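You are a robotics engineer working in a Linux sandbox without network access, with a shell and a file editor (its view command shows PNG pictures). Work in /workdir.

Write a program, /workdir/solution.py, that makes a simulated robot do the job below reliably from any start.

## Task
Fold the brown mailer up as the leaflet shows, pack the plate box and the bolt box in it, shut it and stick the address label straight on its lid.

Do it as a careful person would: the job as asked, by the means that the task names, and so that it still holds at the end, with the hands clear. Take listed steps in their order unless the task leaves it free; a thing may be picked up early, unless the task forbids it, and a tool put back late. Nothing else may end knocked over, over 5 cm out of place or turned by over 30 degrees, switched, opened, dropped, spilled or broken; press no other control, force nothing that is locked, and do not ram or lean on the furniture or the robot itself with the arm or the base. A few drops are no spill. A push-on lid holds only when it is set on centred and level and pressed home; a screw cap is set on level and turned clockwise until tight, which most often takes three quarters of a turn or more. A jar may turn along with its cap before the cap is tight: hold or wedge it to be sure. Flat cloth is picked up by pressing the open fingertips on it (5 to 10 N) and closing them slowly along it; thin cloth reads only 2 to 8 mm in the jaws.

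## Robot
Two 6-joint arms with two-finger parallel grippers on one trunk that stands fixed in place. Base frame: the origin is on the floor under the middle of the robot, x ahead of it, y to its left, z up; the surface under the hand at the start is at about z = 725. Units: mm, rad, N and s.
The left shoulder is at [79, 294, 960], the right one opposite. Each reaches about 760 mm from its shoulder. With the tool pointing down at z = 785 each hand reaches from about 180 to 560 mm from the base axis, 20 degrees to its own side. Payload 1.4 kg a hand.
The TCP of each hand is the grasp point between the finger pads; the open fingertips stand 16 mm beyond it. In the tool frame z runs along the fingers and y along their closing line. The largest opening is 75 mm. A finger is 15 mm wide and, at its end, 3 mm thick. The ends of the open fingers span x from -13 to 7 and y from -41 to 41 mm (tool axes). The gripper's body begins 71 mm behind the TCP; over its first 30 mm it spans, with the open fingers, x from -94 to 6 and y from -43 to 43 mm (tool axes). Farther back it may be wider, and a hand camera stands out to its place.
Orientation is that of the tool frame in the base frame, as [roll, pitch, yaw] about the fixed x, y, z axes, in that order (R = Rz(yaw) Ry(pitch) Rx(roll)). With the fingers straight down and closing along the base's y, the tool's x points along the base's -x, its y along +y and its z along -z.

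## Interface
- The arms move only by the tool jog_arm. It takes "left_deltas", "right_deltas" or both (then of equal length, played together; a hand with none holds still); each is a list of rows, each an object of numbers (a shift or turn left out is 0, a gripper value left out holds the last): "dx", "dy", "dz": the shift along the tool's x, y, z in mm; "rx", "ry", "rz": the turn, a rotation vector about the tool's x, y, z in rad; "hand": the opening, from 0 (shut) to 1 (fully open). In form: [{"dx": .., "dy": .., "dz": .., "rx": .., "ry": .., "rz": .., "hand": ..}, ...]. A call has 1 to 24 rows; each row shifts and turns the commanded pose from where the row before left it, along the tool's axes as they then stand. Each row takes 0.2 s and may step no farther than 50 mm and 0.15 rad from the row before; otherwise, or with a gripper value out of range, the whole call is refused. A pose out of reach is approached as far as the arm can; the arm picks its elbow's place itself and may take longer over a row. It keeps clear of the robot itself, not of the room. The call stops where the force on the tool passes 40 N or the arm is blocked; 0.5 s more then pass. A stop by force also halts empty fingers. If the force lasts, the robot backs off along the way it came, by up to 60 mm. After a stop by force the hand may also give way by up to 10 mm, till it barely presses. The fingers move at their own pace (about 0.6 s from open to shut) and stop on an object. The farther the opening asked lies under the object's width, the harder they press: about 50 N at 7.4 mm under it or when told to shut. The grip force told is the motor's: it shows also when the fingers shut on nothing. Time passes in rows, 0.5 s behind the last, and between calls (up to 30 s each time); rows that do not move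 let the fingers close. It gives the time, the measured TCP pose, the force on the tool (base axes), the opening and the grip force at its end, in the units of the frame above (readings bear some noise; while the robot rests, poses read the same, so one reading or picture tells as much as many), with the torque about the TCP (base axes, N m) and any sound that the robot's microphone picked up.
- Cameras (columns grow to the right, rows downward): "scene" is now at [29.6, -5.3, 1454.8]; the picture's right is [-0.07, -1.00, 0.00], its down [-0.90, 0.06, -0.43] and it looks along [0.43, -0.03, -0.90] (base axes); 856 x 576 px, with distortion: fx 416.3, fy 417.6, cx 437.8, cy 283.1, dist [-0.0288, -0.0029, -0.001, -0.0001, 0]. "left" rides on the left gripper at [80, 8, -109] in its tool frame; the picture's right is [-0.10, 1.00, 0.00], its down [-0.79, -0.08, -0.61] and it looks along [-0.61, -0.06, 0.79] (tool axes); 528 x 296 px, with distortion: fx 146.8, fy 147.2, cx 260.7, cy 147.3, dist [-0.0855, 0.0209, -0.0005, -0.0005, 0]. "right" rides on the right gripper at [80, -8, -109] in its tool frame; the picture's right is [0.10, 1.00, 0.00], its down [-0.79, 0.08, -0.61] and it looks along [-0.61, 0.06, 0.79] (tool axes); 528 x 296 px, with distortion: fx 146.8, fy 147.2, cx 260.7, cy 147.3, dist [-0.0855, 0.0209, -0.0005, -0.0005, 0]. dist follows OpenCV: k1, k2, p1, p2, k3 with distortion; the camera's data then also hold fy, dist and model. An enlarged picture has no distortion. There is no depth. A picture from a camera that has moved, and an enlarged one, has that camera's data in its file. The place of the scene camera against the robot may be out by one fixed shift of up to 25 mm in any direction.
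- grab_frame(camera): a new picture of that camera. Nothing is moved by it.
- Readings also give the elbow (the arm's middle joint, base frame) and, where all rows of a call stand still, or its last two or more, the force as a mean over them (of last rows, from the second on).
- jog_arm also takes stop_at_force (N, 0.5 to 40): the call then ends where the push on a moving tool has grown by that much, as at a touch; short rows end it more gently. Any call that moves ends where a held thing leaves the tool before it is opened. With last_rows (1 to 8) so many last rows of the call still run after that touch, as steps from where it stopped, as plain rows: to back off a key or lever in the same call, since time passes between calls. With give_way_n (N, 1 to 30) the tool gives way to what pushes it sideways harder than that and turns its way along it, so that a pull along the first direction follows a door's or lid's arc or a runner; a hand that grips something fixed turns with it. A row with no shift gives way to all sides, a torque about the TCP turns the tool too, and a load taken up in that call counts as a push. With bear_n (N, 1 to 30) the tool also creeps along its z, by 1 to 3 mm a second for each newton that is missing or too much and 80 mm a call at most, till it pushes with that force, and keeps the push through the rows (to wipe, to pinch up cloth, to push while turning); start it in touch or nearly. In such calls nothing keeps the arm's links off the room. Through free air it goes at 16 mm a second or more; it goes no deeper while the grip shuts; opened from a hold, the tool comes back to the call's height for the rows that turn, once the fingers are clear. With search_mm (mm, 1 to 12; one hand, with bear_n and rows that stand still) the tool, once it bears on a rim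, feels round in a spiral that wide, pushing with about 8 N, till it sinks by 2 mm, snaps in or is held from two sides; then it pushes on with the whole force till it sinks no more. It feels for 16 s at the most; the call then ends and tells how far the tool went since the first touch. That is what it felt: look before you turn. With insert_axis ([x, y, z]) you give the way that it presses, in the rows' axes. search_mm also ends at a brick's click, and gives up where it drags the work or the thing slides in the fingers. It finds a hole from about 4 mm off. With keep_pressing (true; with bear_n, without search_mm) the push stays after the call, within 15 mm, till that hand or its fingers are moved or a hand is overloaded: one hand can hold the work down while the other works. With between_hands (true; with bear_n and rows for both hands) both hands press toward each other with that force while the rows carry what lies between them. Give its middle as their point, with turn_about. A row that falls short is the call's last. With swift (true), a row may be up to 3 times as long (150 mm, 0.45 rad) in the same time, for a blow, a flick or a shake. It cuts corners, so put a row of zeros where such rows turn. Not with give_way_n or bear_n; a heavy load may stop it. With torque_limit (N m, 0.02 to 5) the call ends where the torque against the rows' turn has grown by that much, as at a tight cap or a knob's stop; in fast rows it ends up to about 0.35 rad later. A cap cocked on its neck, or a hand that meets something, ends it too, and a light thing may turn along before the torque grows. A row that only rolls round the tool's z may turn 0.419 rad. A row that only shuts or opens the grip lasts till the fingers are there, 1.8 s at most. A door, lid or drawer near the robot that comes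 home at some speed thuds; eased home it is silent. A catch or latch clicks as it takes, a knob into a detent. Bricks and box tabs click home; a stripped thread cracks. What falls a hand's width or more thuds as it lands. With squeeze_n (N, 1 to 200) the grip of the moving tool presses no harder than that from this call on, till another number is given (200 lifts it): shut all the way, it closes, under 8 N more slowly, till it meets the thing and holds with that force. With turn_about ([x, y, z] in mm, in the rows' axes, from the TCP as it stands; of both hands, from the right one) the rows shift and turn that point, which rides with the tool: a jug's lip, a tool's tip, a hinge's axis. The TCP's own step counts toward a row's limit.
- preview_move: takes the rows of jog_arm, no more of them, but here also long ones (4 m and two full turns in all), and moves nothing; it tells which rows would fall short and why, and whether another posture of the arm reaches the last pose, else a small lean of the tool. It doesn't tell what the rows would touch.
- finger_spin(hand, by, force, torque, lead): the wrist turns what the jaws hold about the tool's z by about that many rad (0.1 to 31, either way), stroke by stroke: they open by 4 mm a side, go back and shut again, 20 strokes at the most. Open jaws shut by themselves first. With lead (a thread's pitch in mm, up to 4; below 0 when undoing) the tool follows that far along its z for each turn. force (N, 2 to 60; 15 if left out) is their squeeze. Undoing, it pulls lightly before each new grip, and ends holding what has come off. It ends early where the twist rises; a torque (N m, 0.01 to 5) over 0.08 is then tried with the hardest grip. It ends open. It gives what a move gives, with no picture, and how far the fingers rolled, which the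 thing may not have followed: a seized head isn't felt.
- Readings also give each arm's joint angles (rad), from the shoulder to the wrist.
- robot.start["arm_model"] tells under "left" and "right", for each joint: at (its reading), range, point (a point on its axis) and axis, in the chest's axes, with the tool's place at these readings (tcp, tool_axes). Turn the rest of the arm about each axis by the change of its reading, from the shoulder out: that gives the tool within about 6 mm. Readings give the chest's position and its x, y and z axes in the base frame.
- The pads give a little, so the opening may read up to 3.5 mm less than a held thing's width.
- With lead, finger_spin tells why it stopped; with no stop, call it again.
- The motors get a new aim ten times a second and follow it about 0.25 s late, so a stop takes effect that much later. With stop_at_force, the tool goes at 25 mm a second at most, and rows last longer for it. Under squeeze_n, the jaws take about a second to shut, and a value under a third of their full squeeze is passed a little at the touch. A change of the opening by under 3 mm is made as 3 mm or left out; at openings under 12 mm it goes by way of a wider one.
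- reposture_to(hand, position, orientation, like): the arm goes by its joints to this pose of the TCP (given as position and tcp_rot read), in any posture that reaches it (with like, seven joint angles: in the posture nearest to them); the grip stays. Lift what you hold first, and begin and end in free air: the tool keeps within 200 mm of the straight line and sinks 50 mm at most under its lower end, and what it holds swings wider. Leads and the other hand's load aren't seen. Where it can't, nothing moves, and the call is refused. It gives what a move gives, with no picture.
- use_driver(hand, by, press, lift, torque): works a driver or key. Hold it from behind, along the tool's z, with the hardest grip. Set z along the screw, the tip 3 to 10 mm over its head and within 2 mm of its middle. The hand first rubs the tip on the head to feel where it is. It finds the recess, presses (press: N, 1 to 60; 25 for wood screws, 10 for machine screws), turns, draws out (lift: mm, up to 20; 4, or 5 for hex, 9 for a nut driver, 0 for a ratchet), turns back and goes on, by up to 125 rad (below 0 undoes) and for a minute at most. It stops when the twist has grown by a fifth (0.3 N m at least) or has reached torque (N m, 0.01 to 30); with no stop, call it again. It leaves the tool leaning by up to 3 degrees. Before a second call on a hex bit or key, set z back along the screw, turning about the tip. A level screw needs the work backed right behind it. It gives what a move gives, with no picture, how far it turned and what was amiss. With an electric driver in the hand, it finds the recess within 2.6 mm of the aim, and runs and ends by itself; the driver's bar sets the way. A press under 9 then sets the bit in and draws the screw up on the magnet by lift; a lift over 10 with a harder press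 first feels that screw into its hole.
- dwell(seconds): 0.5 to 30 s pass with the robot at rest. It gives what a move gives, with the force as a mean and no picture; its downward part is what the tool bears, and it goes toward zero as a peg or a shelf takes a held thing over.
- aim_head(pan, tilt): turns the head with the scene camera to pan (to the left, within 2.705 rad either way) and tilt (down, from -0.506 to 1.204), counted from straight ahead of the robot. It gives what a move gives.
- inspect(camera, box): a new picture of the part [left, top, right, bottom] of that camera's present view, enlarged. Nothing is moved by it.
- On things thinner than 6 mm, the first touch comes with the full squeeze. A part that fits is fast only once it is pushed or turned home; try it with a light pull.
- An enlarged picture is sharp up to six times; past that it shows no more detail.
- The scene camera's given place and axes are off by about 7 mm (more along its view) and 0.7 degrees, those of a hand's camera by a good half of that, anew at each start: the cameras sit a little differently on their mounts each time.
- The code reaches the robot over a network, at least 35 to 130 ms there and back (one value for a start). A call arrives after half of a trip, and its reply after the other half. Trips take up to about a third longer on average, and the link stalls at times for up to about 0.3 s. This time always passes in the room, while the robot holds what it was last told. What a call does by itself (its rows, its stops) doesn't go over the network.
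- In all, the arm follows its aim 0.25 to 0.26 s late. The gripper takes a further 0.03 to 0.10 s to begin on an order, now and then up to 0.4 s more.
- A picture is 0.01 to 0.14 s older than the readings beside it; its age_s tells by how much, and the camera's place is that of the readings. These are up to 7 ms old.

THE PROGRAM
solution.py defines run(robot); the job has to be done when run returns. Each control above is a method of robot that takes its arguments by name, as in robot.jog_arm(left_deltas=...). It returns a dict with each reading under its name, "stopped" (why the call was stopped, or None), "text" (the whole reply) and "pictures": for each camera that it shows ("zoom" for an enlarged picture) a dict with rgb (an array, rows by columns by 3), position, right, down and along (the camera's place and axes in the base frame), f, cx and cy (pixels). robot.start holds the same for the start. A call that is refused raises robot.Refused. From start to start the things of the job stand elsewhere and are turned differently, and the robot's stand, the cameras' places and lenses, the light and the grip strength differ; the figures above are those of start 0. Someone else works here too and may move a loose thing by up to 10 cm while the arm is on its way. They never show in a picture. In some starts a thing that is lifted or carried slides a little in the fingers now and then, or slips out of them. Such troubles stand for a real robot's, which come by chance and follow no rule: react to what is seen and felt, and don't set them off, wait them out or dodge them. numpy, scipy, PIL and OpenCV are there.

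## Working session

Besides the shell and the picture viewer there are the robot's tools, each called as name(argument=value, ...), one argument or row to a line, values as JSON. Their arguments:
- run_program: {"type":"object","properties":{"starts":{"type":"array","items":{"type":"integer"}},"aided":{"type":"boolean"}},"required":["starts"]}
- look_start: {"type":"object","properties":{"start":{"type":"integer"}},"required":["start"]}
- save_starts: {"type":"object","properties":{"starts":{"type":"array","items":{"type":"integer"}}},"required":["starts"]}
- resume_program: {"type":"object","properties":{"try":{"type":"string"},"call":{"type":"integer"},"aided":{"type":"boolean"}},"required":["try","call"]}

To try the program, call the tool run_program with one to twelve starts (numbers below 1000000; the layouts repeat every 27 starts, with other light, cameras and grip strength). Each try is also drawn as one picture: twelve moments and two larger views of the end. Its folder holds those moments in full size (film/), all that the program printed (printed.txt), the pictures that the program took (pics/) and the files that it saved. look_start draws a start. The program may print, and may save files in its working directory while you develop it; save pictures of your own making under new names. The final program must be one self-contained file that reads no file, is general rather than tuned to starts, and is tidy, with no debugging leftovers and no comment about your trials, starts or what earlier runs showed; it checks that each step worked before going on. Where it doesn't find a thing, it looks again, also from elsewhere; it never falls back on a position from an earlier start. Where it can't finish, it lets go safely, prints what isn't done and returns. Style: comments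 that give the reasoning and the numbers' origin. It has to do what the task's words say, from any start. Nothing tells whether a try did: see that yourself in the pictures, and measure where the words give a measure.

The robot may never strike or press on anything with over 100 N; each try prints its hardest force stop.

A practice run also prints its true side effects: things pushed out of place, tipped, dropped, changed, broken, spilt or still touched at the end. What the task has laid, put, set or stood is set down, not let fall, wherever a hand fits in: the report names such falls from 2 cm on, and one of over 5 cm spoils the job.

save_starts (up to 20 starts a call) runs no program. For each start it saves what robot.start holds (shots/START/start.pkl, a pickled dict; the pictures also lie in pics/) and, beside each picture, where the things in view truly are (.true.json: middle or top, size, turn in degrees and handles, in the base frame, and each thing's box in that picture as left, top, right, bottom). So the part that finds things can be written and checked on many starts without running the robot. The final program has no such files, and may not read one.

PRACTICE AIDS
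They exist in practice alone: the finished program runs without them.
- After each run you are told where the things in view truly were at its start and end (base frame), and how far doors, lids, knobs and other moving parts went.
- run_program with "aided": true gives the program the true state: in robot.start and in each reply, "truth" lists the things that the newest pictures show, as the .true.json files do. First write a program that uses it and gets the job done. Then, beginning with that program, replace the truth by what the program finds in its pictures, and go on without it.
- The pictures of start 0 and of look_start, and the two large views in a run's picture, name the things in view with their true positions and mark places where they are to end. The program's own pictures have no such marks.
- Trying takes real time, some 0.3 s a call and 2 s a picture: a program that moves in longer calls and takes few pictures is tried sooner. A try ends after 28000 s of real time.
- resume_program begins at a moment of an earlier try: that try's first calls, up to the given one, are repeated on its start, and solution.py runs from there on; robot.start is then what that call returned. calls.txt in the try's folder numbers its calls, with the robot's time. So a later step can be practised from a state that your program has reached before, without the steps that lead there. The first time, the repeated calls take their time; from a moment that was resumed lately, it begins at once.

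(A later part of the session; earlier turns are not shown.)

```bash
cd /workdir; cat src/n_place.py
```

```text
    # ------------------------------------------------------------ holding the card down

    def holder(self, hand, panel, cost, work=(), shapes=()):
        """The best way for `hand` to stand with both fingertips on the rectangle `panel` (mailer frame), or
        None. It keeps clear of the other hand's aims `work` and of the card as it is and in all `shapes`.
        `cost` rates a spot in mm."""
        rig, (x0, x1, y0, y1), options = self.rig, panel, []
        for tilt, azimuth in itertools.product((0, 12, 24, 36), range(0, 360, 30)):
            for camera in (azimuth, azimuth + 180) if tilt else (azimuth,):
                R = pointing(azimuth, tilt, camera)
                dx, dy = np.abs(R[:2, 1]) * STANCE / 2 + 8
                if x1 - x0 > 2 * dx and y1 - y0 > 2 * dy:
                    options += [Aim((x, y, CARD), R, STANCE) for x in np.arange(x0 + dx, x1 - dx, 15)
                                for y in np.linspace(y0 + dy, y1 - dy, 5)]
        price = np.array([0.1 * cost(*a.point[:2]) + 0.35 * np.degrees(np.arccos(-a.R[2, 2])) for a in options])
        tcp, R = stack(options)
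        margin = np.minimum(rig.margin(hand, self.mailer(tcp), self.mailer.R @ R), (self.mailer(tcp)[:, 0] - self.edge - 25) / 100)
        other, work = rig.arms[OTHER[hand]], [a.placed(self.mailer) for a in work] + [rig.aims[OTHER[hand]]]
        poses = [pose for a in work for pose in ((a.tcp, a.R), other.true(*other.command(a)))]
        balls = arm_balls(other, *map(np.array, zip(*poses)), max(a.opening or 0 for a in work))
        worker = cKDTree(balls[0].reshape(-1, 3)), np.tile(balls[1], len(poses))
        cards = np.vstack([card_points({**self.angles, **shape}) for shape in ({}, *shapes)])
        tree = cKDTree(np.vstack([self.mailer(cards[cards[:, 2] > CARD + 7]), *self.things.values()]))
        best = -np.inf, None
        for i in sorted(np.flatnonzero(margin > 0.15), key=lambda i: price[i]):
            if 30 - price[i] < best[0]:
                break
            aim = options[i].placed(self.mailer)
            centres, radii = rig.balls(hand, aim, aim.opening)
            pressed = rig.arms[hand].command(aim.moved(0, force=-26 * UP))
            if rig.margin(hand, *pressed) < 0.08:
                continue
            distance, nearest = worker[0].query([centres, arm_balls(rig.arms[hand], *pressed, aim.opening)[0]], 12)
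            between = ((distance - worker[1][nearest]).min((0, 2)) - radii).min() - 3
            free = (tree.query([centres, centres + 25 * UP])[0] - radii).min() - 5
            score = min(between, 40) / 2 + 5 * min(between - 10, 0) + min(free, 20) / 2 + 5 * min(free - 7, 0) - price[i]
            best = max(best, (score, options[i]), key=lambda option: option[0])
        if best[1]:
            self.note(f"holder {hand} score {best[0]:.0f} at {best[1].point} z {best[1].R[:, 2] * 10} x {best[1].R[:, 0] * 10}")
        return best[1]

    def hold(self, hand, *wishes, force=26):
        """Holds the card down; the wishes are those of `holder`."""
        stand = self.holder(hand, *wishes)
        if stand is None:
            raise Blocked("no place to hold the card down")
        self.stand(hand, stand, force)

    def stand(self, hand, aim, force):
        self.approach(hand, aim.moved(25 * UP))
        self.rig.press(hand, aim.placed(self.mailer), force)
        self.holding = hand

    def let_go(self, hand, rise=30):
        aim, self.holding = self.rig.aims[hand], None if self.holding == hand else self.holding
        self.rig.go({hand: [aim.moved(0), aim.moved(rise * UP)]}, step=15)

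    # ------------------------------------------------------------ placing the mailer

    def space(self, frames):
        """How far (mm) the card would be from other things and from the robot's trunk, and its base from
        the table's edge, at each frame."""
        outline = frames(card_points(self.angles)[::5, None])
        distance = np.minimum(self.obstacles(card=False).query(outline, distance_upper_bound=60)[0], outline[..., 0] - 110).min(0)
        corners = frames(np.array(list(itertools.product(BASE[:2], BASE[2:], [0])))[:, None])
        return np.minimum(np.minimum(distance, 60), corners[..., 0].min(0) - self.edge + 15)

    def rate(self, frames, work):
        """The room (mm; 100 for a radian from the arms' limits) that `work` would have with the mailer at each frame."""
        rig, card, room = self.rig, cKDTree(card_points(self.angles)), self.space(frames) + 5
        # To brush a box that is yet to be packed does no harm, so the boxes count as 6 mm lower.
        things = cKDTree(np.vstack([cloud - 6 * UP * ("box" in name) for name, cloud in self.things.items()]))
        for hand in HANDS:
            arm = rig.arms[hand]
            if hand not in work and not self.locked:
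                # It will have to hold the base down, which it can to 620 mm from its first joint.
                room = np.minimum(room, (620 - np.linalg.norm((frames(50 * SIDE[hand], 0, 0) - arm.foot)[:, :2], axis=1)) / 2)
            for step in work.get(hand, ()):
                live = np.flatnonzero(room > -15)
                aim = step.placed(frames[live])
                centres, radii = arm_balls(arm, aim.tcp, aim.R, step.opening)
                rooms = [room[live], 100 * rig.margin(hand, aim.tcp, aim.R), 100 * rig.margin(hand, *arm.command(aim)) + 4,
                         (things.query(centres, distance_upper_bound=80)[0] - radii).min(1),
                         (card.query(frames[live].local(np.swapaxes(centres[:, -LINKS:], 0, 1)), distance_upper_bound=80)[0].T - radii[-LINKS:]).min(1) + 10]
                if step.tcp[2] < 25 and step.force[2] < -5:
                    rooms.append(aim.tcp[:, 0] - self.edge - 25)
                room[live] = np.min(rooms, 0)
        return room

    def worth(self, frames, work):
        """The room for `work`, where more than 20 mm add little and less than 10 count threefold."""
        return np.interp(self.rate(frames, work), (-100, 10, 20, 35), (-320, 10, 20, 26))

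    def best_place(self, work):
        """The best frame for `work` that is not needlessly far away: its score, its worth and the frame."""
        def rated(*axes):
            x, y, yaw = np.reshape(np.meshgrid(*axes, indexing="ij"), (3, -1))
            places = Frame(np.c_[x, y, 0 * x + self.table], yaw)
            way = 0.03 * np.linalg.norm(places.origin - self.mailer.origin, axis=1) + 0.08 * np.abs(wrap(yaw - self.mailer.yaw))
            return places, self.worth(places, together(work, self.handle())), way
        grid = range(340, 520, 15), range(-180, 350, 20), range(-130, -45, 8)
        places, worth, way = rated(*grid)
        # Places beyond a narrow pass between other things are second best, those cut off a last resort.
        space, detour = self.space(places), 0
        for width, price in ((8, 12), (2, 45)):
            regions = ndimage.label((space > width).reshape([*map(len, grid)]), np.ones((3, 3, 3)))[0].ravel()
            detour = detour + price * (regions != regions[np.where(space > width, way, np.inf).argmin()])
        best = (worth - way - detour).argmax()
        steps = np.linspace(-1, 1, 7)
        places, worth, way = rated(places.origin[best, 0] + 15 * steps, places.origin[best, 1] + 20 * steps, places.yaw[best] + 8 * steps)
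        return (worth - way).max() - detour[best], worth[(worth - way).argmax()], places[(worth - way).argmax()]

    def arrange(self, *works):
        """Moves the mailer, if need be, to where one of the `works` has room, and gives that work's number."""
        goal = None
        self.sight([name for name in SIZES if name in self.things])
        for count in range(12):
            here = np.array([self.worth(self.mailer[None], work)[0] for work in works])
            if here.max() < 14 and goal is None:
                _, best, goal = max(map(self.best_place, works[:6]), key=lambda option: option[0])
            if goal is None or here.max() > min(best - 4, 14) - count:
                break
            self.note(f"arrange from {self.mailer.origin[:2]} {self.mailer.yaw:.0f} worth {here} to {goal.origin[:2]} {goal.yaw:.0f} worth {best:.0f}")
            try:
                (self.drag if self.handle() else self.slide)(self.route(goal))
            except Blocked as reason:
                self.note(f"BLOCKED arrange: {reason}")
                self.recover(reason)
            self.review(place=(10, 4))
        self.note(f"arranged {self.mailer.origin[:2]} {self.mailer.yaw:.0f} worth {here}")
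        if here.max() < -15:
            raise Blocked("there is no room")
        return int(here.argmax())

    def handle(self):
        """The pinch on a wall by which the box can be dragged, as work; none if it has to be slid."""
        if self.holding and self.rig.aims[self.holding].opening < 10:
            return {self.holding: [self.rig.aims[self.holding].placed(self.mailer.inverse())]}
        grips = [(hand, front_grip(hand)) for hand in ("right", "left") if len(self.locked) == 2] + [(hand, side_grip(hand)) for hand in sorted(self.locked)]
        for hand, grip in grips * int(self.bent("lid") < 45):
            if self.room(hand, [grip, grip.moved(55 * UP)], LID) > 3:
                return {hand: [grip]}
        return {}

    def hold_wall(self, hand, grip=None):
        """Lets the hand pinch a wall of the box and press it down."""
        if self.holding == hand and self.rig.aims[hand].opening < 10:
            return
        if self.holding:
            self.release()
            self.look()
        grip = grip or (front_grip if len(self.locked) == 2 else side_grip)(hand)
        self.approach(hand, grip.moved(55 * UP))
        self.play(hand, [grip], step=12)
        self.play(hand, [grip.moved(0, 0)] * 4, squeeze_n=30)
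        if self.rig.opening(hand) < 1 and not self.dry:
            raise Blocked("the wall is not between the fingers")
        # A force at the root of the fingers bends the wrist less than one at their tips.
        self.rig.go({hand: self.rig.here(hand, vec(6, 0, -25)).moved(0, 0, -14 * UP)}, step=8, squeeze_n=200)
        self.holding = hand

    def bent(self, *creases):
        return sum(self.angles.get(name, 0.0) for name in creases)

    def route(self, goal):
        """Frames that lead the mailer to `goal` past the other things. It may turn either way round."""
        start, best = self.mailer, (np.inf,)
        shifts = np.array(list(itertools.product(range(-120, 121, 15), range(-120, 121, 15), [0])), float)
        links = (np.linalg.norm(shifts[:, None] - shifts, axis=-1) / 10) ** 2
        spin = wrap(goal.yaw - start.yaw)
        for angle in [spin] + [spin - 360 * np.sign(spin)] * int(abs(spin) > 90):
            parts = np.linspace(0, 1, int(max(abs(angle) / 10, np.linalg.norm(goal.origin - start.origin) / 25)) + 3)
            stations = [Frame(start.origin + (goal.origin - start.origin) * t + shifts, np.full(len(shifts), start.yaw + angle * t)) for t in parts]
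            costs = [np.maximum(20 - self.space(f), 0) ** 2 + np.maximum(10 - self.rate(f, self.handle()), 0) ** 2 / 3 + 4 for f in stations]
            costs[0] = costs[-1] = np.where(shifts.any(1), np.inf, 0)
            chain, cost = cheapest_chain(costs, links)
            best = min(best, (cost, [f[i] for f, i in zip(stations, chain)]), key=lambda b: b[0])
        self.note(f"route cost {best[0]:.0f} space {min(self.space(f[None])[0] for f in best[1]):.0f}")
        return best[1]

    def footholds(self, hand, stroke):
        """The best ways for a shut fingertip to stand on level card while the mailer goes through the frames
        `stroke`. For each its room (mm), its spot in the mailer's frame, and its aims as one array."""
        rig, poses, spots = self.rig, panel_poses(self.angles), []
        for name, (R, t) in poses.items():
            low, high = SAMPLES[name].min(0) + 22, SAMPLES[name].max(0) - 22
            if abs(R[2, 2]) > cos(4) and (low < high)[:2].all() and "wing" not in name:
                spots += [R @ vec(x, y, 0) + t + CARD / 2 * UP for x in (low[0], high[0]) for y in (low[1], high[1])]
        cards, things, options = card_points(self.angles), self.obstacles(card=False), []
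        ways = [(0, 0), (90, 0), (0, 15), (0, 30)] + [(SIDE[hand] * a, t) for a in (45, 90) for t in (15, 30)]
        # Hands on spots close together have to lean apart.
        for spot, choice in itertools.product(spots, (ways, ways[-1:])):
            raised, best = cKDTree(np.vstack([cards[cards[:, 2] > spot[2] + 7], 999 * UP])), (-np.inf,)
            for (azimuth, tilt), camera in itertools.product(choice, (0, 180)):
                R = pointing(azimuth, tilt, azimuth + camera)
                aim = Aim(stroke(spot), np.tile(R, (len(stroke.yaw), 1, 1)), 0)
                room = min(100 * rig.margin(hand, aim.tcp, aim.R).min(), aim.point[:, 0].min() - self.edge - 15, 25)
                if room - tilt / 6 > max(best[0], 0):
                    pulling = rig.arms[hand].command(aim.moved(0, force=7 * unit(np.gradient(aim.point, axis=0)) - 13 * UP))
                    centres, radii = rig.balls(hand, aim, 0)
                    free = np.minimum(things.query(centres)[0], raised.query(stroke.local(np.swapaxes(centres, 0, 1)))[0].T)
                    room = min(room, (free - radii).min(), 100 * rig.margin(hand, *pulling).min())
                    best = max(best, (room - tilt / 6, spot, aim), key=lambda b: b[0])
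            options += [best] * int(best[0] > 2)
        return options

    def slide(self, frames):
        """Draws the mailer along the first few of `frames` by a fingertip of each hand. One hand alone cannot
        steer it, since the card rubs on the table as far out as its panels reach; it can only bring it nearer."""
        rig = self.rig
        self.release()
        self.park()
        worth = lambda left, right: min(left[0], right[0], 15) + min(np.linalg.norm(left[1] - right[1]), 280) / 8
        between = lambda left, right: gap(rig.balls("left", left[2], 0), rig.balls("right", right[2], 0)).min()
        for count in (7, 5, 3, 2, 4):
            stroke = Frame([f.origin for f in frames[:count]], [f.yaw for f in frames[:count]])
            options = {hand: self.footholds(hand, stroke) for hand in HANDS}
            pairs = sorted(itertools.product(*options.values()), key=lambda p: -worth(*p))
            stands = next((dict(zip(HANDS, p)) for p in pairs[:400] if worth(*p) > 24 and between(*p) > 45), None)
            if stands:
                break
        else:
            singles = [{hand: option} for hand in HANDS for option in options[hand]]
            if not singles:
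                raise Blocked("the mailer is out of reach")
            middle = card_points(self.angles).mean(0)
            stands = min(singles, key=lambda single: sum(np.linalg.norm(spot - middle) for _, spot, _ in single.values()))
        self.note(f"slide {len(stroke.yaw)} of {len(frames)}", *[f"{h} {p[0]:.0f} {p[1][:2]} {p[2].R[0, :, 2] * 10}" for h, p in stands.items()])
        ways = {hand: [Aim(point, aim.R[0], 0) for point in aim.point] for hand, (_, _, aim) in stands.items()}
        for hand, way in ways.items():
            self.approach(hand, way[0].moved(25 * UP).placed(self.mailer.inverse()))
        try:
            self.draw(ways, 13)
        finally:
            self.mailer = min(frames[:count], key=lambda f: sum(np.linalg.norm(f(spot) - rig.tip(hand)) for hand, (_, spot, _) in stands.items()))
        self.park()

    def draw(self, ways, force=11):
        """Stands each hand of {hand: aims} on its first aim, and draws what lies under it along the others."""
        rig, bias, plans = self.rig, {hand: np.zeros(3) for hand in ways}, {}
        heading = lambda way: way / (np.linalg.norm(way) + 2)
        for hand, way in ways.items():
            rig.press(hand, way[0], force)
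            # The joints' play takes up about 8 mm before a fingertip moves.
            plan = [(two.moved(8 * heading(two.point - one.point)), heading(two.point - one.point)) for one, two in zip(way, way[1:])]
            plans[hand] = plan + plan[-1:] * 7

        # The friction on the table, about 0.35, bends the soft arms back by 6 mm a newton. It is fed forward,
        # and what they still lag adds to the pull, up to what the fingertips' own friction can give.
        def pulling(hand, aim):
            pull = 0.35 * force * heading(lag(hand, aim)) + bias[hand]
            return aim.moved(0, force=pull * min(0.62 * force / (np.linalg.norm(pull) + 1e-9), 1) - force * UP)
        lag = lambda hand, aim: (aim.point - rig.tip(hand, aim.at)) * (1 - UP)
        for stage in zip(*plans.values()):
            rig.go({hand: pulling(hand, aim) for hand, (aim, _) in zip(ways, stage)}, step=12)
            for hand, (aim, _) in zip(ways, stage):
                bias[hand] = 0.9 * bias[hand] + 0.15 * lag(hand, aim) * (not self.dry)
            if all(lag(hand, plan[-1][0]) @ plan[-1][1] < 2.5 and step is plan[-1] for step, (hand, plan) in zip(stage, plans.items())):
                break
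        self.note("slid", *[f"miss {lag(h, plans[h][-1][0])} bias {bias[h]}" for h in ways])
        # Bent arms would shoot the load on as they lift.
        rest = {hand: rig.here(hand, way[0].at).moved(0, 0) for hand, way in ways.items()}
        rig.go({hand: [aim.moved(0, force=-force * UP), aim, aim.moved(30 * UP)] for hand, aim in rest.items()}, step=15)

    def drag(self, frames):
        """Moves the box along `frames` by the wall that a hand holds."""
        self.park()
        rig, ((hand, (grip,)),) = self.rig, self.handle().items()
        self.hold_wall(hand, grip)
        held = rig.aims[hand]
        grip = rig.here(hand, held.at).moved(0, held.opening, -3 * UP).placed(self.mailer.inverse())
        rig.go({hand: [grip.placed(frame) for frame in frames]}, step=15, swing=0.06)
        # Friction keeps the soft arm some millimetres back.
        goal = rig.aims[hand]
        for _ in range(2):
            rig.go({hand: rig.aims[hand].moved((goal.point - rig.tip(hand, goal.at)) * (1 - UP), force=goal.force)}, step=8)
        rig.go({hand: goal.moved(0, force=held.force)}, step=8)
        self.mailer = frames[-1]

    # ------------------------------------------------------------ folding

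    def play(self, hand, aims, **options):
        """Plays aims given in the mailer's frame. A hand that holds the card down leans against their push."""
        paths = {hand: [a.placed(self.mailer) for a in aims]}
        if self.holding == OTHER[hand]:
            stand = self.rig.aims[self.holding]
            paths[self.holding] = [stand.moved(0, force=stand.force * UP - 0.7 * a.force * (1 - UP))
                                   for a in paths[hand]]
        self.rig.go(paths, **options)
```

```bash
cd /workdir; cat src/s_steps.py src/z_run.py; cat final.py final_subs.py; cat S V
```

```text
    # ------------------------------------------------------------ the steps and their checks

    def recover(self, reason):
        """Lets go of the mailer, backs the hands out along their fingers and upwards, and parks them."""
        print(f"Backing out at {self.rig.reading['time_s']:.0f} s: {reason}")
        rig, hands, self.holding = self.rig, sorted(HANDS, key=lambda hand: hand == self.holding), None
        for _ in range(4):
            low = [hand for hand in hands if rig.tip(hand)[2] < self.table + 260 and np.linalg.norm(rig.tip(hand) - self.home(hand).point) > 40]
            for hand in low:
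                with contextlib.suppress(Blocked):
                    rig.go({hand: rig.here(hand)}, step=12)
                if not self.carried or hand != self.carried.hand:
                    rig.open(hand, min(rig.opening(hand) + 14, OPEN))
            for hand in low:
                here = rig.here(hand)
                ways = [[here.moved(-back * here.R[:, 2]), here.moved(up * UP - back * here.R[:, 2])]
                        for back, up in ((35, 45), (35, 15), (10, 45), (0, 30))]
                way = max(ways, key=lambda way: min(self.reach(hand, way), 0.03))
                # A hand at the end of its reach is left to `park`, which takes it back by its joints.
                with contextlib.suppress(Blocked):
                    rig.go({hand: way if self.reach(hand, way) > -0.03 else here}, step=12)
            try:
                for hand in hands:
                    self.travel(hand, self.home(hand))
                return
            except Blocked:
                self.note("BLOCKED recover")
                hands.reverse()
        raise GiveUp("an arm is stuck")

    def review(self, *doubts, place=(6, 2)):
        """Measures the mailer anew, and searches for it if it is not where it was."""
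        before, doubts = (self.mailer, self.angles), [shapes for shapes in doubts if locked_shape(self.locked).keys().isdisjoint(shapes[0])]
        options = [(self.look(*doubts, place=place), self.mailer, self.angles)]
        # Some 60 % or more of the outline are found where the mailer is, and 10 % by chance.
        for aside, enough in ((400, 0.6), (560, 0.35)):
            if max(option[0] for option in options) > enough:
                break
            self.release()
            self.park(aside)
            view, guesses = self.view("scene"), []
            for shape in [{}] + [shape for shapes in doubts[:1] for shape in shapes]:
                self.mailer, self.angles = before[0], {**before[1], **shape}
                guesses.append((*self.search(view), self.angles))
            for self.mailer, _, self.angles in sorted(guesses, key=lambda guess: -guess[1])[:2]:
                options.append((self.look(*doubts, place=(15, 4)), self.mailer, self.angles))
        matched, self.mailer, self.angles = max(options, key=lambda option: option[0])
        if matched < 0.35:
            raise GiveUp("the mailer is not to be seen")

    def ensure(self, what, done, step, *doubts, tries=4, anyway=False, needed=True):
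        """Takes `step` till a look at the mailer shows that it is `done`; with `anyway` once in any case."""
        for count in range(tries + 1):
            if (count == tries or not anyway) and done() or count == tries and not needed:
                return
            if count == tries:
                raise GiveUp(what)
            self.begun(what, count)
            try:
                step()
                anyway = False
                self.park()
            except Blocked as reason:
                self.note(f"BLOCKED {what}: {reason}")
                self.trace("blocked", "left")
                self.recover(reason)
            self.review(*doubts)

    def persist(self, step):
        """Takes up a step again if a move between its checked parts was stopped. What is done is not redone."""
        for _ in range(3):
            try:
                return step()
            except Blocked as reason:
                self.note(f"BLOCKED step: {reason}")
                trouble = str(reason)
                self.recover(reason)
        raise GiveUp(trouble)

    def finish(self):
        """Leaves the hands clear."""
        try:
            if self.carried:
                self.put_back()
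            self.release()
            self.park()
        except Blocked as reason:
            with contextlib.suppress(GiveUp):
                self.recover(reason)

    def begun(self, what, count):
        pass

    def get_ready(self):
        for _ in range(3):
            self.park()
            self.find_mailer()
            self.note_room()
            if self.calibrate():
                self.look()
                self.note_room()
                return
        raise GiveUp("the hands' cameras do not show the mailer")

    def note_room(self):
        view = self.view("scene")
        self.edge, self.things["leaflet"] = locate_edge(view, self.table), locate_leaflet(view, self.table)
        self.survey(list(SIZES))
        self.park()

    def within(self, low, high, crease):
        return lambda: low <= self.bent(crease) <= high

    def fold_walls(self):
        # The inner side walls can be pried only while nothing else stands in the hand's way.
        for hand in HANDS:
            inner = f"{hand} inner"
            pries = [Pry(hand, crease(inner, {}), 61, way * AWAY, lean) for lean in (22, 40) for way in (1, -1)]
            self.ensure(f"the {hand} side does not come off the table", lambda: self.raised(inner), lambda: self.start_flap(inner, pries, 0), tries=6)
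        # Once an ear is folded in, it keeps its wall from being overfolded; so a poor fold is mended now.
        for least, tries in ((66, 6), (74, 2)):
            self.ensure("the front wall does not stand", self.within(least, 110, "front"), self.fold_front, sweep("front", 0, 80, 10), tries=tries, needed=tries > 2)
        self.ensure("the back wall does not stand", self.within(66, 110, "back"), self.fold_back, sweep("back", 0, 80, 10),
                    *[sweep(f"{hand} wing", -20, 40) for hand in HANDS], *[sweep(f"{hand} back ear", -40, 20) for hand in HANDS], tries=6)

    def fold_side(self, hand):
        move, wing = SideRoll(hand), f"{hand} wing"
        # A wall that leans out is seen edge-on, and looks like one that leans in; but none springs back to over 85.
        walls = {wall: sweep(wall, 55, 85, 10) for wall in ("back", "front")}

        def attempt():
            ears = together(move.ear, self.handle() or move.stand)
            if min(self.bent(f"{hand} {wall} ear") for wall in ("back", "front")) < 72:
                self.arrange(together(ears, move.work) if self.best_place(together(ears, move.work))[1] > 5 else ears)
            for wall, shapes in walls.items():
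                ear = f"{hand} {wall} ear"
                self.ensure(f"the {ear} is not folded in", self.within(72, 115, ear), lambda: self.fold_ear(hand, wall),
                            sweep(ear, -40, 120), shapes, sweep(wing, -20, 60))
            self.ensure(f"the {wing} is in the way", self.within(-40, 18, wing), lambda: self.flatten_wing(hand), sweep(wing, -20, 60), walls["back"],
                        tries=3, needed=False)
            if not self.locked:
                # Pushing ears and wing makes the walls sink, till the first side holds them.
                for wall, shapes in walls.items():
                    self.ensure(f"the {wall} wall has sunk", self.within(73, 115, wall), lambda: self.right_wall(hand, wall), shapes, sweep(wing, -20, 60),
                                tries=2, anyway=self.bent(wall) < 78, needed=False)
                self.release()
            self.begun(f"{hand} side roll", 0)
            self.close_side(hand)
        self.ensure(f"the {hand} side wall is not locked", lambda: hand in self.locked, attempt,
                    [move.shape(up, over) for up in (0, 25, 50, 70) for over in (25, 50, 80, 110, 140)], *walls.values(), tries=5)

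    def pack_boxes(self):
        for name in ("plate box", "bolt box"):
            self.ensure(f"the {name} is not packed", lambda: self.stowed(name), lambda: self.pack(name), tries=5)

    def shut(self):
        """Shuts the box at a place where the label can be laid on it too."""
        for hand in HANDS:
            wing = f"{hand} wing"
            self.ensure(f"the {wing} is not folded in", self.within(78, 110, wing), lambda: self.fold_wing(hand), sweep(wing, -20, 120))
        shutting = together(TuckFold(self.angles).work, LidFold({**self.angles, "tuck": 68}).work, {"right": [front_grip("right")]})
        self.arrange(*[together(shutting, grip.work) for grip in self.label_grips()])
        self.ensure("the tuck is not folded", lambda: self.bent("tuck") > 50, self.fold_tuck, sweep("lid", -30, 30, 10), sweep("tuck", 0, 100))
        self.ensure("the lid is not shut", lambda: self.bent("lid") > 70, self.fold_lid, sweep("lid", 0, 90, 10))
        self.press_lid()

    def press_lid(self):
        self.ensure("the lid does not stay shut", lambda: self.bent("lid") > 86, lambda: self.dab([vec(0, -35, 64)], 11), sweep("lid", 60, 90, 10))

    def label(self):
        self.ensure("the label is not on the lid", self.labelled, self.stick_label, tries=5)
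        label = self.blocks["label"]
        spots = [self.mailer.local(label(x, y, 0)) for y in (25, 0, -25) for x in (-30, 0, 30)]
        self.ensure("the label is not pressed on", self.labelled, lambda: self.dab(spots, 11), sweep("lid", 70, 90, 10), anyway=True)
        self.press_lid()
        # Straight, to a careful eye, is within 5 degrees.
        if abs(wrap(self.blocks["label"].yaw - self.mailer.yaw)) > 5:
            raise GiveUp("the label does not lie straight")


def run(robot):
    job = Job(robot)
    steps = {"find the mailer": job.get_ready, "raise front and back wall": job.fold_walls,
             "fold the left side": lambda: job.fold_side("left"), "fold the right side": lambda: job.fold_side("right"),
             "pack the boxes": job.pack_boxes, "shut the box": job.shut, "stick the label on": job.label}
    for count, step in enumerate(steps.values()):
        try:
            job.persist(step)
        except Exception as reason:       # whatever the fault, the hands must not stay on the box
            print(f"Stopped: {reason}. Not done: {', '.join(list(steps)[count:])}.")
            break
    job.finish()
"""core + z_run without the development hooks -> final.out.py"""
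import ast, glob, re, sys
text = open('src/_head.txt').read() + ''.join(open(f).read() for f in sorted(glob.glob('src/[a-z]_*.py')))
HOOKS = {'note', 'trace', 'shown', 'seen_block', 'begun'}
lines = text.split('\n'); drop = set()
for n in ast.walk(ast.parse(text)):
    if isinstance(n, ast.Expr) and isinstance(n.value, ast.Call) and isinstance(n.value.func, ast.Attribute) and n.value.func.attr in HOOKS:
        drop |= set(range(n.lineno - 1, n.end_lineno))
    if isinstance(n, ast.FunctionDef) and n.name in HOOKS:
        drop |= set(range(n.lineno - 2, n.end_lineno))
for n in ast.walk(ast.parse(text)):
    if isinstance(n, ast.If) and not n.orelse and all(b.lineno - 1 in drop for b in n.body):
        drop |= set(range(n.lineno - 1, n.end_lineno))
text = '\n'.join(l for i, l in enumerate(lines) if i not in drop)
for a in ("        rig.clicks += self.dry\n", " * (not self.dry)", " and not self.dry", " or self.dry"):
    text = text.replace(a, '')
exec(open('final_subs.py').read())
assert 'dry' not in text
tree = ast.parse(text)
# unused names
for f in ast.walk(tree):
    if isinstance(f, ast.FunctionDef):
        st = {n.id for n in ast.walk(f) if isinstance(n, ast.Name) and isinstance(n.ctx, ast.Store)} | {a.arg for a in f.args.args} | {n.name for n in ast.walk(f) if isinstance(n, ast.ExceptHandler) and n.name}
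        ld = {n.id for n in ast.walk(f) if isinstance(n, ast.Name) and isinstance(n.ctx, ast.Load)}
        if st - ld - {'_', 'self'}: print('unused in', f.name, st - ld - {'_', 'self'})
words = re.findall(r'\w+', text)
for n in ast.walk(tree):
    names = [n.name] if isinstance(n, (ast.FunctionDef, ast.ClassDef)) else [n.attr] if isinstance(n, ast.Attribute) and isinstance(n.ctx, ast.Store) else [n.id] if isinstance(n, ast.Name) and n.id.isupper() and isinstance(n.ctx, ast.Store) else []
    for k in names:
        if words.count(k) < 2 and not k.startswith('__') and k != 'run': print('never used', k)
loads = {n.attr for n in ast.walk(tree) if isinstance(n, ast.Attribute) and isinstance(n.ctx, ast.Load)}
print('attributes never read', {n.attr for n in ast.walk(tree) if isinstance(n, ast.Attribute) and isinstance(n.ctx, ast.Store)} - loads)
print('methods never called', {m.name for c in tree.body if isinstance(c, ast.ClassDef) for m in c.body if isinstance(m, ast.FunctionDef) and not m.name.startswith('__')} - loads)
open('final.out.py', 'w').write(text)
L = text.split('\n'); print(len(L), 'lines;', sum(len(l) > 120 for l in L), 'over 120,', sum(len(l) > 140 for l in L), 'over 140; longest', max(map(len, L)))

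#!/usr/bin/env python3
# ./S 107 : short summary of all runs with that number
import sys,glob,re
for d in sorted(glob.glob(f'/workdir/runs/{sys.argv[1]}_*'),key=lambda d:int(d.split('start')[-1])):
    try: L=open(d+'/log.txt').read().split('\n')
    except Exception: print(d,'no log'); continue
    out=[]; step=''
    for l in L:
        l=re.sub(r' +',' ',l.replace('. ',' ').replace('.]',']')).strip()
        if l.startswith('=='):
            step=' '.join(l.split()[1:6])
            if 'RETRY' in l: out.append('R:'+l[3:-6])
        elif 'BLOCKED' in l: out.append(f'B@{step.split(" ")[0]}:'+l.split(': ',1)[-1][:60] if ': ' in l else l)
        elif l.startswith(('CRASH','END')): out.append(l[:150])
        elif l.startswith('SNAP') and ('done' in l or 'crash' in l): out.append(re.sub(r'[LR](be|fe|inner|outer|top)=(8[4-9]|9[0-6]) ','',l)[:260])
        elif re.search('thud|crack|fell',l): out.append(l[:80])
    print(d.split('/')[-1],'|',' ; '.join(out))
#!/bin/bash
# ./V run 'start regex' lines : compact verbose log from a match on
cd /workdir; d=runs/$1; [ -d $d ] || d=$(ls -d runs/$1* | head -1)
grep -v travel $d/verbose.txt | sed -E 's/ r e\[[^]]*\] F(\[[^]]*\]) w62[^ ]*/ r\1/; s/ l e\[[^]]*\] F(\[[^]]*\]) w62[^ ]*/ l\1/; s/^([0-9]+)s ([a-z_]+):[0-9]+/\1 \2/; s/\(the readings are from after the stop\); the commanded pose is now the measured one//; s/; the commanded pose is now the measured one//' | awk -v p="$2" '$0~p{f=1} f' | grep -vE "${X:-^\$}" | cut -c1-${W:-150} | head -${3:-40}
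```

```bash
cd /workdir; cat runs/138_start117/marks.txt | head -40; cat runs/138_start117/log.txt | cut -c1-260 | head -120
```

```text
left_side_come_off_the 74
right_side_come_off_th 178
front_wall_stand 266
   travel left attempt 0 lack 0 ends [-74. -62.] [-209.  -10.]
   travel right attempt 0 lack 0 ends [-224.  -19.] [-209.  -10.]
   search 0.90 [ 491. -145.  725.] 79
   sight plate box scene [410. 203. 735.] 0.5 local [325. 147.  10.] -78.3
   sight bolt box scene [317. 348. 735.] -82.5 local [449. 267.  10.] 18.7
   sight label scene [ 358. -476.  800.] -77.6 local [-351.   66.   75.] 23.6
   travel left attempt 0 lack 0 ends [-187.  -10.] [-92. -60.]
   travel left attempt 0 lack 0 ends [-92. -60.] [-54. -25.]
   travel left attempt 0 lack 0 ends [-54. -27.] [-67. -29.]
   travel left attempt 0 lack 0 ends [-67. -29.] [-105.  -79.]
   travel left attempt 0 lack 0 ends [-105.  -78.] [ -86. -100.]
   travel left attempt 0 lack 0 ends [ -86. -100.] [ -65. -275.]
   travel left attempt 0 lack 0 ends [ -65. -275.] [-47. -75.]
   travel left attempt 0 lack 0 ends [-47. -75.] [-36. -68.]
   travel left attempt 0 lack 0 ends [-36. -67.] [ -3. -65.]
   travel left attempt 0 lack 0 ends [ -4. -65.] [-187.  -10.]
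   travel right attempt 0 lack 0 ends [-135.  -10.] [-114. -157.]
   travel right attempt 0 lack 0 ends [-114. -151.] [-41. -46.]
   travel right attempt 0 lack 0 ends [-41. -48.] [-81. -39.]
   travel right attempt 0 lack 0 ends [-81. -40.] [-97. -82.]
   travel right attempt 0 lack 0 ends [-97. -83.] [-51. -33.]
   travel right attempt 1 lack 0 ends [-51. -32.] [-42. -49.]
   travel right attempt 0 lack 0 ends [-42. -50.] [-111.  -87.]
   travel right attempt 0 lack 0 ends [-111.  -87.] [-95. -59.]
   travel right attempt 0 lack 0 ends [-95. -59.] [  -3. -186.]
   travel right attempt 0 lack 0 ends [  -4. -187.] [-135.  -10.]
   search 0.89 [ 491. -145.  725.] 79
   calibrated misses [17. 12. 20. 21. 17. 17. 25. 20.  3. 29. 33. 26. 15. 53. 13. 19. 25. 21.] scene [11. -2. -9.] [ -5.   4.   4. -49.  -9.  45. -78.  23.  57. -18. -12. -16.   1.  -2.  -0.  -8.   2.   5. -16. -12. -10.  42. -14.  37. -32.   2.  31.  -1.  -2.
   look share 0.91 moved [-0. -0.] -0.0
      true/seen | err [ 9. -2.] -0.3
   sight plate box scene [407. 200. 735.] 0.4 local [321. 158.  10.] -78.3
   sight bolt box scene [315. 343. 734.] -82.8 local [444. 276.   9.] 18.5
   sight label scene [ 355. -467.  800.] -77.6 local [-342.   78.   75.] 23.7
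== 117s left side come off the
   arrange from [ 499. -147.] 79 worth [-320. -320. -320. -320.] to [385. -93.] -138 worth 26
   route cost 108 space 13
   slide 7 of 17 left 20 [86. 40.] [ 0. -5. -9.] right 25 [-218.   37.] [  0.   0. -10.]
   travel left attempt 0 lack 0 ends [-187.  -10.] [  -2. -169.]
   approach 0.92
   travel right attempt 3 lack 0 ends [-134.  -10.] [  -3. -127.]
   approach 0.90
   slid miss [ 7.  3. -0.] bias [-1. -1.  0.] miss [ 2. -1.  0.] bias [2. 1. 0.]
   travel left attempt 0 lack 0 ends [  -8. -302.] [-187.  -10.]
   travel right attempt 0 lack 0 ends [  -5. -120.] [-134.  -10.]
   look share 0.90 moved [-20. -11.] -9.0
      true/seen | err [ 8. -1.] -0.5
   arrange from [448. -89.] 123 worth [-320. -320. -320. -320.] to [385. -93.] -138 worth 26
   route cost 54 space 21
   slide 7 of 12 left 22 [ 86. -40.] [  2.  -2. -10.] right 25 [-75. 221.] [  0.   0. -10.]
   travel left attempt 0 lack 0 ends [-187.  -10.] [  -3. -228.]
   approach 0.90
   travel right attempt 0 lack 0 ends [-134.  -10.] [ -3. -96.]
   approach 0.90
   slid miss [-1.  0.  0.] bias [-2. -0.  0.] miss [-1. -1.  0.] bias [3. 0. 0.]
   travel left attempt 0 lack 0 ends [  -7. -114.] [-187.  -10.]
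   travel right attempt 0 lack 0 ends [  -6. -174.] [-134.  -10.]
   look share 0.93 moved [-7.  4.] -8.0
      true/seen | err [ 9. -1.] 0.2
   arrange from [406. -65.] 169 worth [-320. -320. -320. -320.] to [385. -93.] -138 worth 26
   route cost 33 space 18
   slide 7 of 8 left 20 [-86. -40.] [ 5.  0. -9.] right 25 [ 75. 221.] [  0.   0. -10.]
   travel left attempt 0 lack 0 ends [-187.  -10.] [  -2. -204.]
   approach 0.94
   travel right attempt 0 lack 0 ends [-134.  -10.] [  -3. -155.]
   approach 0.91
   slid miss [-1. -1. -0.] bias [-1.  1.  0.] miss [-10.  -3.   0.] bias [ 2. -2.  0.]
   travel left attempt 0 lack 0 ends [  -7. -299.] [-187.  -10.]
   travel right attempt 0 lack 0 ends [  -6. -165.] [-134.  -10.]
   look share 0.96 moved [-12.   5.] -10.2
      true/seen | err [ 9. -1.] 0.3
   arranged [401. -71.] 204 worth [-320. -320.   14. -320.]
   holder right score 28 at [59.  0.  3.] z [ -0.  -0. -10.] x [ -0. -10.   0.]
   travel right attempt 0 lack 0 ends [-131.  -10.] [  -3. -100.]
   approach 0.92
   travel left attempt 0 lack 0 ends [-187.  -10.] [ -3. -55.]
   travel left attempt 0 lack 0 ends [  3. -70.] [-187.  -10.]
   travel right attempt 0 lack 0 ends [  -7. -101.] [-131.  -10.]
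   look share 0.93 moved [-1.  0.] -0.0
      true/seen | err [ 9. -1.] 0.2
   look share 0.94 moved [0. 0.] -0.0
      true/seen | err [ 9. -1.] 0.2
== 309s left side come off the RETRY
   arranged [401. -71.] 204 worth [-320. -320.   14. -320.]
   holder right score 28 at [59.  0.  3.] z [ -0.  -0. -10.] x [ -0. -10.   0.]
   travel right attempt 0 lack 0 ends [-131.  -10.] [ -3. -99.]
   approach 0.90
   travel left attempt 0 lack 0 ends [-187.  -10.] [ -2. -52.]
   travel left attempt 0 lack 0 ends [ -9. -91.] [-187.  -10.]
   travel right attempt 0 lack 0 ends [  -7. -101.] [-131.  -10.]
   look share 0.93 moved [-0.  0.] -0.0
      true/seen | err [ 9. -1.] 0.2
   look share 0.93 moved [ 0. -0.] 0.0
      true/seen | err [ 9. -1.] 0.2
== 358s right side come off th
   arrange from [401. -71.] 204 worth [-175. -215. -174. -149.] to [395. -87.] -63 worth 26
   route cost 62 space 9
   slide 7 of 12 left 22 [-86. -40.] [  2.  -2. -10.] right 25 [ 75. 221.] [  0.   0. -10.]
   travel left attempt 0 lack 0 ends [-187.  -10.] [  -3. -197.]
   approach 0.93
   travel right attempt 0 lack 0 ends [-134.  -10.] [  -3. -168.]
   approach 0.90
   slid miss [-2.  0.  0.] bias [-3. -0.  0.] miss [2. 2. 0.] bias [3. 2. 0.]
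   travel left attempt 0 lack 0 ends [  -7. -178.] [-187.  -10.]
   travel right attempt 0 lack 0 ends [  -4. -105.] [-134.  -10.]
   look share 0.92 moved [-23.  13.] -13.7
      true/seen Linner=-0/15! | err [ 9. -2.] -0.1
   arrange from [372. -76.] 241 worth [-226. -162. -320. -223.] to [395. -87.] -63 worth 26
   route cost 38 space 19
   slide 7 of 8 left 25 [-86. -40.] [  0.   0. -10.] right 20 [ 75. 221.] [ 5.  0. -9.]
   travel left attempt 0 lack 0 ends [-187.  -10.] [  -3. -151.]
   approach 0.92
   travel right attempt 0 lack 0 ends [-134.  -10.] [  -2. -349.]
   approach 0.92
   slid miss [ 1. -1.  0.] bias [-1. -1.  0.] miss [-1. -5. -0.] bias [3. 2. 0.]
   travel left attempt 9 lack 0 ends [   5. -149.] [-187.  -10.]
   travel right attempt 0 lack 0 ends [  -7. -128.] [-134.  -10.]
   look share 0.91 moved [-12.   9.] -10.5
      true/seen Linner=-0/14! | err [ 9. -3.] 0.2
   arrange from [381. -86.] 278 worth [  10. -316.  -25. -320.] to [395. -87.] -63 worth 26
   route cost 8 space 5
```

```bash
cd /workdir; cat runs/138_start117/marks.txt; grep -n "front wall" -A14 runs/138_start117/log.txt | grep -v travel | cut -c1-200 | head -110
```

```text
left_side_come_off_the 74
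right_side_come_off_th 178
front_wall_stand 266
142:== 536s front wall stand
143-   arrange from [394. -90.] 291 worth [  9. -82.] to [450. -80.] -53 worth 26
144-   route cost 16 space 21
145-   slide 5 of 5 left 20 [-84. -84.] [ 0. -5. -9.] right 20 [141.  86.] [ 5.  0. -9.]
147-   approach 0.93
149-   approach 0.92
150-   slid miss [ 3.  3. -0.] bias [ 0. -1.  0.] miss [ 2. -1. -0.] bias [2. 1. 0.]
153-   look share 0.92 moved [ 3. -5.] 0.8
154-      true/seen Linner=-0/11! | err [ 9. -2.] 0.1
155-   arranged [447. -85.] 308 worth [ 25. -70.]
156-   holder right score 16 at [73.  0.  3.] z [-4.  0. -9.] x [-9.  0.  4.]
--
169:== 684s front wall stand RETRY
170-   arranged [456. -80.] 305 worth [ 24. -75.]
171-   holder right score 15 at [73.  0.  3.] z [-4.  0. -9.] x [-9.  0.  4.]
173-   approach 0.92
175-716s stopped in row 12 (right hand): the force on the tool passed its limit at 40 N (the readings are from after the stop); the commanded pose is now the measured one
177-   reset left
179-   reset right
180-   look share 0.94 moved [ 1. 14.] -2.3
181-      true/seen front=7/8 Linner=-0/10! Ltop=0/-10! | err [ 8. -3.] 0.1
182-   look share 0.91 moved [0. 2.] 0.0
183-      true/seen Linner=-0/9! Ltop=0/-10! | err [ 9. -2.] 0.2
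184:== 862s front wall stand RETRY
185-   arrange from [470. -72.] 303 worth [-96.] to [380. -80.] -85 worth 13
186-   route cost 62 space 8
187-   slide 6 of 6 left 20 [-75. 147.] [ 5.  0. -9.] right 25 [149. -41.] [  0.   0. -10.]
189-   approach 0.93
191-   approach 0.91
192-   slid miss [-3.  1.  0.] bias [ 3. -1.  0.] miss [ 0. -1.  0.] bias [1. 1. 0.]
195-   look share 0.94 moved [ 6. 15.] 1.3
196-      true/seen Linner=-0/9! Ltop=0/-10! | err [ 8. -2.] -0.4
197-   arrange from [395. -84.] 277 worth [-4.] to [380. -80.] -85 worth 13
198-   route cost 26 space 6
--
239:== 1106s front wall stand RETRY
240-   arranged [ 383. -102.] 237 worth [  16. -157.]
242-   holder right score 19 at [59. 25.  3.] z [ -0.  -0. -10.] x [ -0. -10.   0.]
244-   approach 0.81
247-   look share 0.87 moved [-0.  1.] -0.1
248-      true/seen | err [ 8. -1.] -0.4
249:== 1155s front wall stand RETRY
250-   arranged [ 383. -102.] 237 worth [  15. -161.]
252-   holder right score 19 at [59. 25.  3.] z [ -0.  -0. -10.] x [ -0. -10.   0.]
254-   approach 0.83
257-   look share 0.89 moved [ 0. -0.] -0.0
258-      true/seen | err [ 8. -1.] -0.4
259:== 1204s front wall stand RETRY
260-   arranged [ 383. -102.] 237 worth [  15. -160.]
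262-   holder right score 19 at [59. 25.  3.] z [ -0.  -0. -10.] x [ -0. -10.   0.]
264-   approach 0.79
267-   look share 0.89 moved [ 0. -0.] -0.0
268-      true/seen | err [ 8. -1.] -0.5
269:CRASH GiveUp('the front wall does not stand') run:2990 persist:2666 fold_walls:2715 ensure:2650
270-SNAP 12 1253s crash: Rinner=17 front=56 | [375.0, -101.0, 726.0] yaw -123 tilt 0 | plate [-266. -147.    9.] -56.0 t0 | bolt  [-336. -302.    8.] 40.0 t0 | addre [320. 174.  74.] 46.0 t0
271-END real 1382s cpu 128s sim 1253s calls 610
```

```bash
cd /workdir; cat tmp/fw.py; cat src/c_rig.py
```

```text
import re,glob,sys
for n in sys.argv[1:]:
  for f in sorted(glob.glob(f'runs/{n}_start*/verbose.txt'),key=lambda s:int(s.split('start')[1].split('/')[0])):
    cur={}; out=[]
    for l in open(f):
        if l.startswith('=='):
            w=' '.join(l.split()[2:])
            if re.search('back wall stand|ear|roll|sunk|wing is',w): out.append(f"{re.sub('(left|right) ',lambda m:m[1][0].upper(),w).replace(' folded','').replace(' ear','e').replace(' RETRY','!').replace(' wall','').replace('side ','').replace(' has','').replace('  ',' ').strip()}:{cur.get('front')}/{cur.get('back')}")
        elif 'true/seen' in l:
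            for m in re.finditer(r'(front|back)=(-?\d+)/(-?\d+)',l):
                cur[m[1]]=m[2]
                if abs(int(m[2])-int(m[3]))>9: out.append(f'<{m[0]}>')
        elif '|' in l:
            for m in re.finditer(r' (front|back)=(-?\d+)',l.split('|')[1]): cur[m[1]]=m[2]
    print(f.split('/')[1],' '.join(out)[:420])


# ---------------------------------------------------------------- moving the hands

class Rig:
    """Both arms. The robot takes relative rows only, so the commanded poses are kept here."""

    def __init__(self, robot):
        self.robot, self.reading = robot, robot.start
        chest = np.array(robot.start["chest position"], float)
        self.arms = {h: Arm(robot.start["arm_model"][h], chest) for h in HANDS}
        self.commanded = {h: self.read(h) for h in HANDS}
        self.mounts = {h: (robot.start["pictures"][h]["position"] - self.read(h)[0]) @ self.read(h)[1] for h in HANDS}
        self.aims = {h: self.here(h) for h in HANDS}
        self.clicks, self.adrift = 0, set()

    def read(self, hand):
        return (np.array(self.reading[hand + "_position"], float),
                Rotation.from_euler("xyz", self.reading[hand + "_tcp_rot"]).as_matrix())

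    def pose(self, hand):
        return self.arms[hand].true(*self.read(hand))

    def camera_error(self, hand, read, errors=None):
        """The rigid motion (R, t) from where the hand's camera is said to be to where it is."""
        arm = self.arms[hand]
        errors = arm.errors if errors is None else errors
        p, R = arm.true(*read, errors)
        Q = R @ turn(np.radians(errors[12:])) @ read[1].T
        return Q, p + R @ (self.mounts[hand] + errors[9:12]) - Q @ (read[0] + read[1] @ self.mounts[hand])

    def tip(self, hand, at=TIP):
        p, R = self.pose(hand)
        return p + R @ at

    def here(self, hand, at=TIP):
        return Aim(self.tip(hand, at), self.pose(hand)[1], at=at)

    def force(self, hand):
        """The force on the tool."""
        return np.array(self.reading[hand + "_ft_force"], float)

    def opening(self, hand):
        return self.reading[hand + "_gripper_width"]

    def squeeze(self, hand):
        return self.reading[hand + "_gripper_force"]

    def call(self, control, **arguments):
        try:
            self.reading = getattr(self.robot, control)(**arguments)
        except self.robot.Refused as reason:
            self.aims = {h: self.here(h) for h in HANDS}
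            raise Blocked(reason) from None
        self.clicks += self.reading["text"].count("click")

    def rows(self, goals, step, swing):
        """Cuts the way through `goals` ({hand: (position, attitude, opening)}) into rows.
        Each comes with the commanded poses that it leads to."""
        now, rows = dict(self.commanded), []
        for goal in goals:
            start = dict(now)
            turns = {h: rotvec(start[h][1].T @ goal[h][1]) for h in goal}
            count = int(np.ceil(max(1, *(max(np.linalg.norm(goal[h][0] - start[h][0]) / step,
                                             np.linalg.norm(turns[h]) / swing) - 1e-6 for h in goal))))
            for share in np.arange(1, count + 1) / count:
                row = {}
                for h, (end, _, opening) in goal.items():
                    p, R = start[h][0] + (end - start[h][0]) * share, start[h][1] @ turn(turns[h] * share)
                    delta = np.r_[now[h][1].T @ (p - now[h][0]), rotvec(now[h][1].T @ R)]
                    row[h] = dict(zip(("dx", "dy", "dz", "rx", "ry", "rz"), map(float, delta)))
                    if opening is not None:
                        row[h]["hand"] = float(np.clip(opening / OPEN, 0, 1))
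                    now[h] = p, R
                rows.append((row, dict(now)))
        return rows

    def send(self, goals, step, swing, **options):
        """Plays `goals`. If it is stopped, it gives the reason and the goals (for both hands) that are left."""
        rows = self.rows(goals, step, swing)
        for first in range(0, len(rows), 24):
            part = rows[first:first + 24]
            self.call("jog_arm", **{h + "_deltas": [row[h] for row, _ in part] for h in part[0][0]}, **options)
            reason = self.reading["stopped"] or "".join(re.findall(r"\w+ hand out of reach.*?row \d+", self.reading["text"])[:1])
            if reason:
                # A stop changes the commands of both hands, and so does a row that falls short.
                self.reckon()
                return reason, [{h: (*poses[h], OPEN * row[h]["hand"] if "hand" in row.get(h, ()) else None) for h in HANDS}
                                for row, poses in rows[first + int(re.search(r"row (\d+)", reason)[1]) - 1:]]
            self.commanded = part[-1][1]
        return None, []

    def go(self, paths, step=30.0, swing=0.13, **options):
        """Plays {hand: aim or list of aims} together, `step` mm and `swing` rad a row at the most."""
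        paths = {h: path if isinstance(path, list) else [path] for h, path in paths.items()}
        aims = [{h: path[min(i, len(path) - 1)] for h, path in paths.items()} for i in range(max(map(len, paths.values())))]
        goals, left = [{h: (*self.arms[h].command(a), a.opening) for h, a in both.items()} for both in aims], np.inf
        while True:
            reason, goals = self.send(goals, step, swing, **options)
            if not reason:
                return self.aims.update(aims[-1])
            # A pressing finger that slips on the card can jolt the force reading past its limit, and card may spring
            # out from between the fingers. Neither is a reason to give up, unless the move gets no farther.
            hand = re.search(r"(left|right) hand", reason)[1]
            pressing = any(a.force.any() for a in [self.aims[hand], *paths.get(hand, ())])
            go_on = len(goals) < left - 1 and ("held thing" in reason or pressing and "force" in reason)
            # A stop takes the load off both arms; the one that held the card down gets it back first.
            for h in HANDS:
                if self.aims[h].force[2] < -10 and (go_on or h != hand):
                    self.send([{h: (*goals[0][h][:2], None)}], 10, swing)
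            if not go_on:
                self.aims = {h: self.here(h) for h in HANDS}
                raise Blocked(reason)
            step, left = min(step, 12), len(goals)

    def reckon(self):
        """Works out the hands' commands, roughly: the load that is read stems from how far each joint trails
        them. A newton of noise makes 6 mm, so several readings are taken."""
        loads = []
        for seconds in [1.5] + [0.5] * 9:
            self.wait(seconds)
            loads.append([(self.force(hand), self.reading[hand + "_wrist_torque"]) for hand in HANDS])
        for hand, (force, torque) in zip(HANDS, np.mean(loads, 0)):
            arm, (p, R) = self.arms[hand], self.read(hand)
            q = arm.solve(p, R, False)[0]
            p0, R0, pts, axs = arm.chain(q)
            torques = np.cross(axs, p0 - pts) @ force / 1000 + axs @ torque
            p1, R1 = arm.chain(q - torques / arm.STIFFNESS / 1.06)[:2]
            self.commanded[hand] = p + p1 - p0, R1 @ R0.T @ R
        self.adrift = set(HANDS)

    def reset(self, hand):
        """Gives a hand in free air its present pose as its command, which is then known exactly again."""
        pose = self.read(hand)
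        self.call("reposture_to", hand=hand, position=self.reading[hand + "_position"],
                  orientation=self.reading[hand + "_tcp_rot"], like=self.reading[hand + "_joint angles"])
        self.commanded[hand] = pose
        self.adrift.discard(hand)

    def settle(self, hand, aim):
        """Goes to an aim in free air and makes up for sag and friction. Gives a function that does so for
        other aims nearby."""
        shift, spin = np.zeros(3), np.zeros(3)
        mend = lambda a: Aim(a.point + shift, turn(spin) @ a.R, a.opening, a.force, a.at)
        for _ in range(4):
            self.go({hand: mend(aim)}, step=15)
            miss, twist = aim.point - self.tip(hand, aim.at), rotvec(aim.R @ self.pose(hand)[1].T)
            if np.linalg.norm(miss) < 1.2 and np.linalg.norm(twist) < 0.012:
                break
            shift, spin = np.clip(shift + 0.8 * miss, -15, 15), np.clip(spin + 0.8 * twist, -0.08, 0.08)
        return mend

    def open(self, hand, width):
        """Opens the jaws without a move that could fall short. They may drop a hand that bears on them."""
        for _ in range(2):
            if not self.send([{hand: (*self.commanded[hand], width)}] * 2, 1, 1, squeeze_n=200)[0]:
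                break
        self.aims[hand] = self.aims[hand].moved(0, width, self.aims[hand].force)

    def wait(self, seconds):
        self.call("dwell", seconds=seconds)

    def touch(self, hand, aim):
        """Lowers the tool point from where it is onto the surface at `aim`; gives the height read there."""
        self.go({hand: [aim.moved(12 * UP), aim.moved(-2 * UP), aim.moved(-4 * UP, force=-3 * UP)]}, step=7)
        return self.tip(hand, aim.at)[2]

    def press(self, hand, aim, force):
        """Stands the hand on `aim` with a downward force. The arm is stiff that way, so the full force is
        fed forward from the pose read in a light touch, not from the pose aimed at."""
        self.go({hand: [aim.moved(6 * UP), aim, aim.moved(0, force=-9 * UP)]}, step=8)
        self.go({hand: self.here(hand, aim.at).moved(0, aim.opening, -force * UP)}, step=6)

    def balls(self, hand, aim=None, opening=None):
        aim = aim or self.aims[hand]
        return arm_balls(self.arms[hand], aim.tcp, aim.R, self.opening(hand) if opening is None else opening)

    def margin(self, hand, p, R):
        """How far poses are from the arm's limits (rad). The robot refuses poses with any part of the
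        hand within 170 mm of the trunk's middle plane; 100 mm from there count as one radian."""
        balls = hand_balls(OPEN)
        ahead = (p[..., None, 0] + R[..., 0, :] @ balls[:, :3].T - balls[:, 3]).min(-1)
        return np.minimum(self.arms[hand].solve(p, R)[1], (ahead - 160) / 100)

    def glide(self, hand, start, end):
        """Waypoints from one aim to another with all joints turning evenly, which keeps off their limits."""
        arm = self.arms[hand]
        a, b = arm.solve(start.tcp, start.R)[0], arm.solve(end.tcp, end.R)[0]
        poses = [arm.place(q) for q in np.linspace(a, b, int(max(np.abs(b - a).max() / 0.1, np.linalg.norm(end.tcp - start.tcp) / 25)) + 2)[1:-1]]
        return [Aim(p + R @ TIP, R, end.opening) for p, R in poses] + [end]
```

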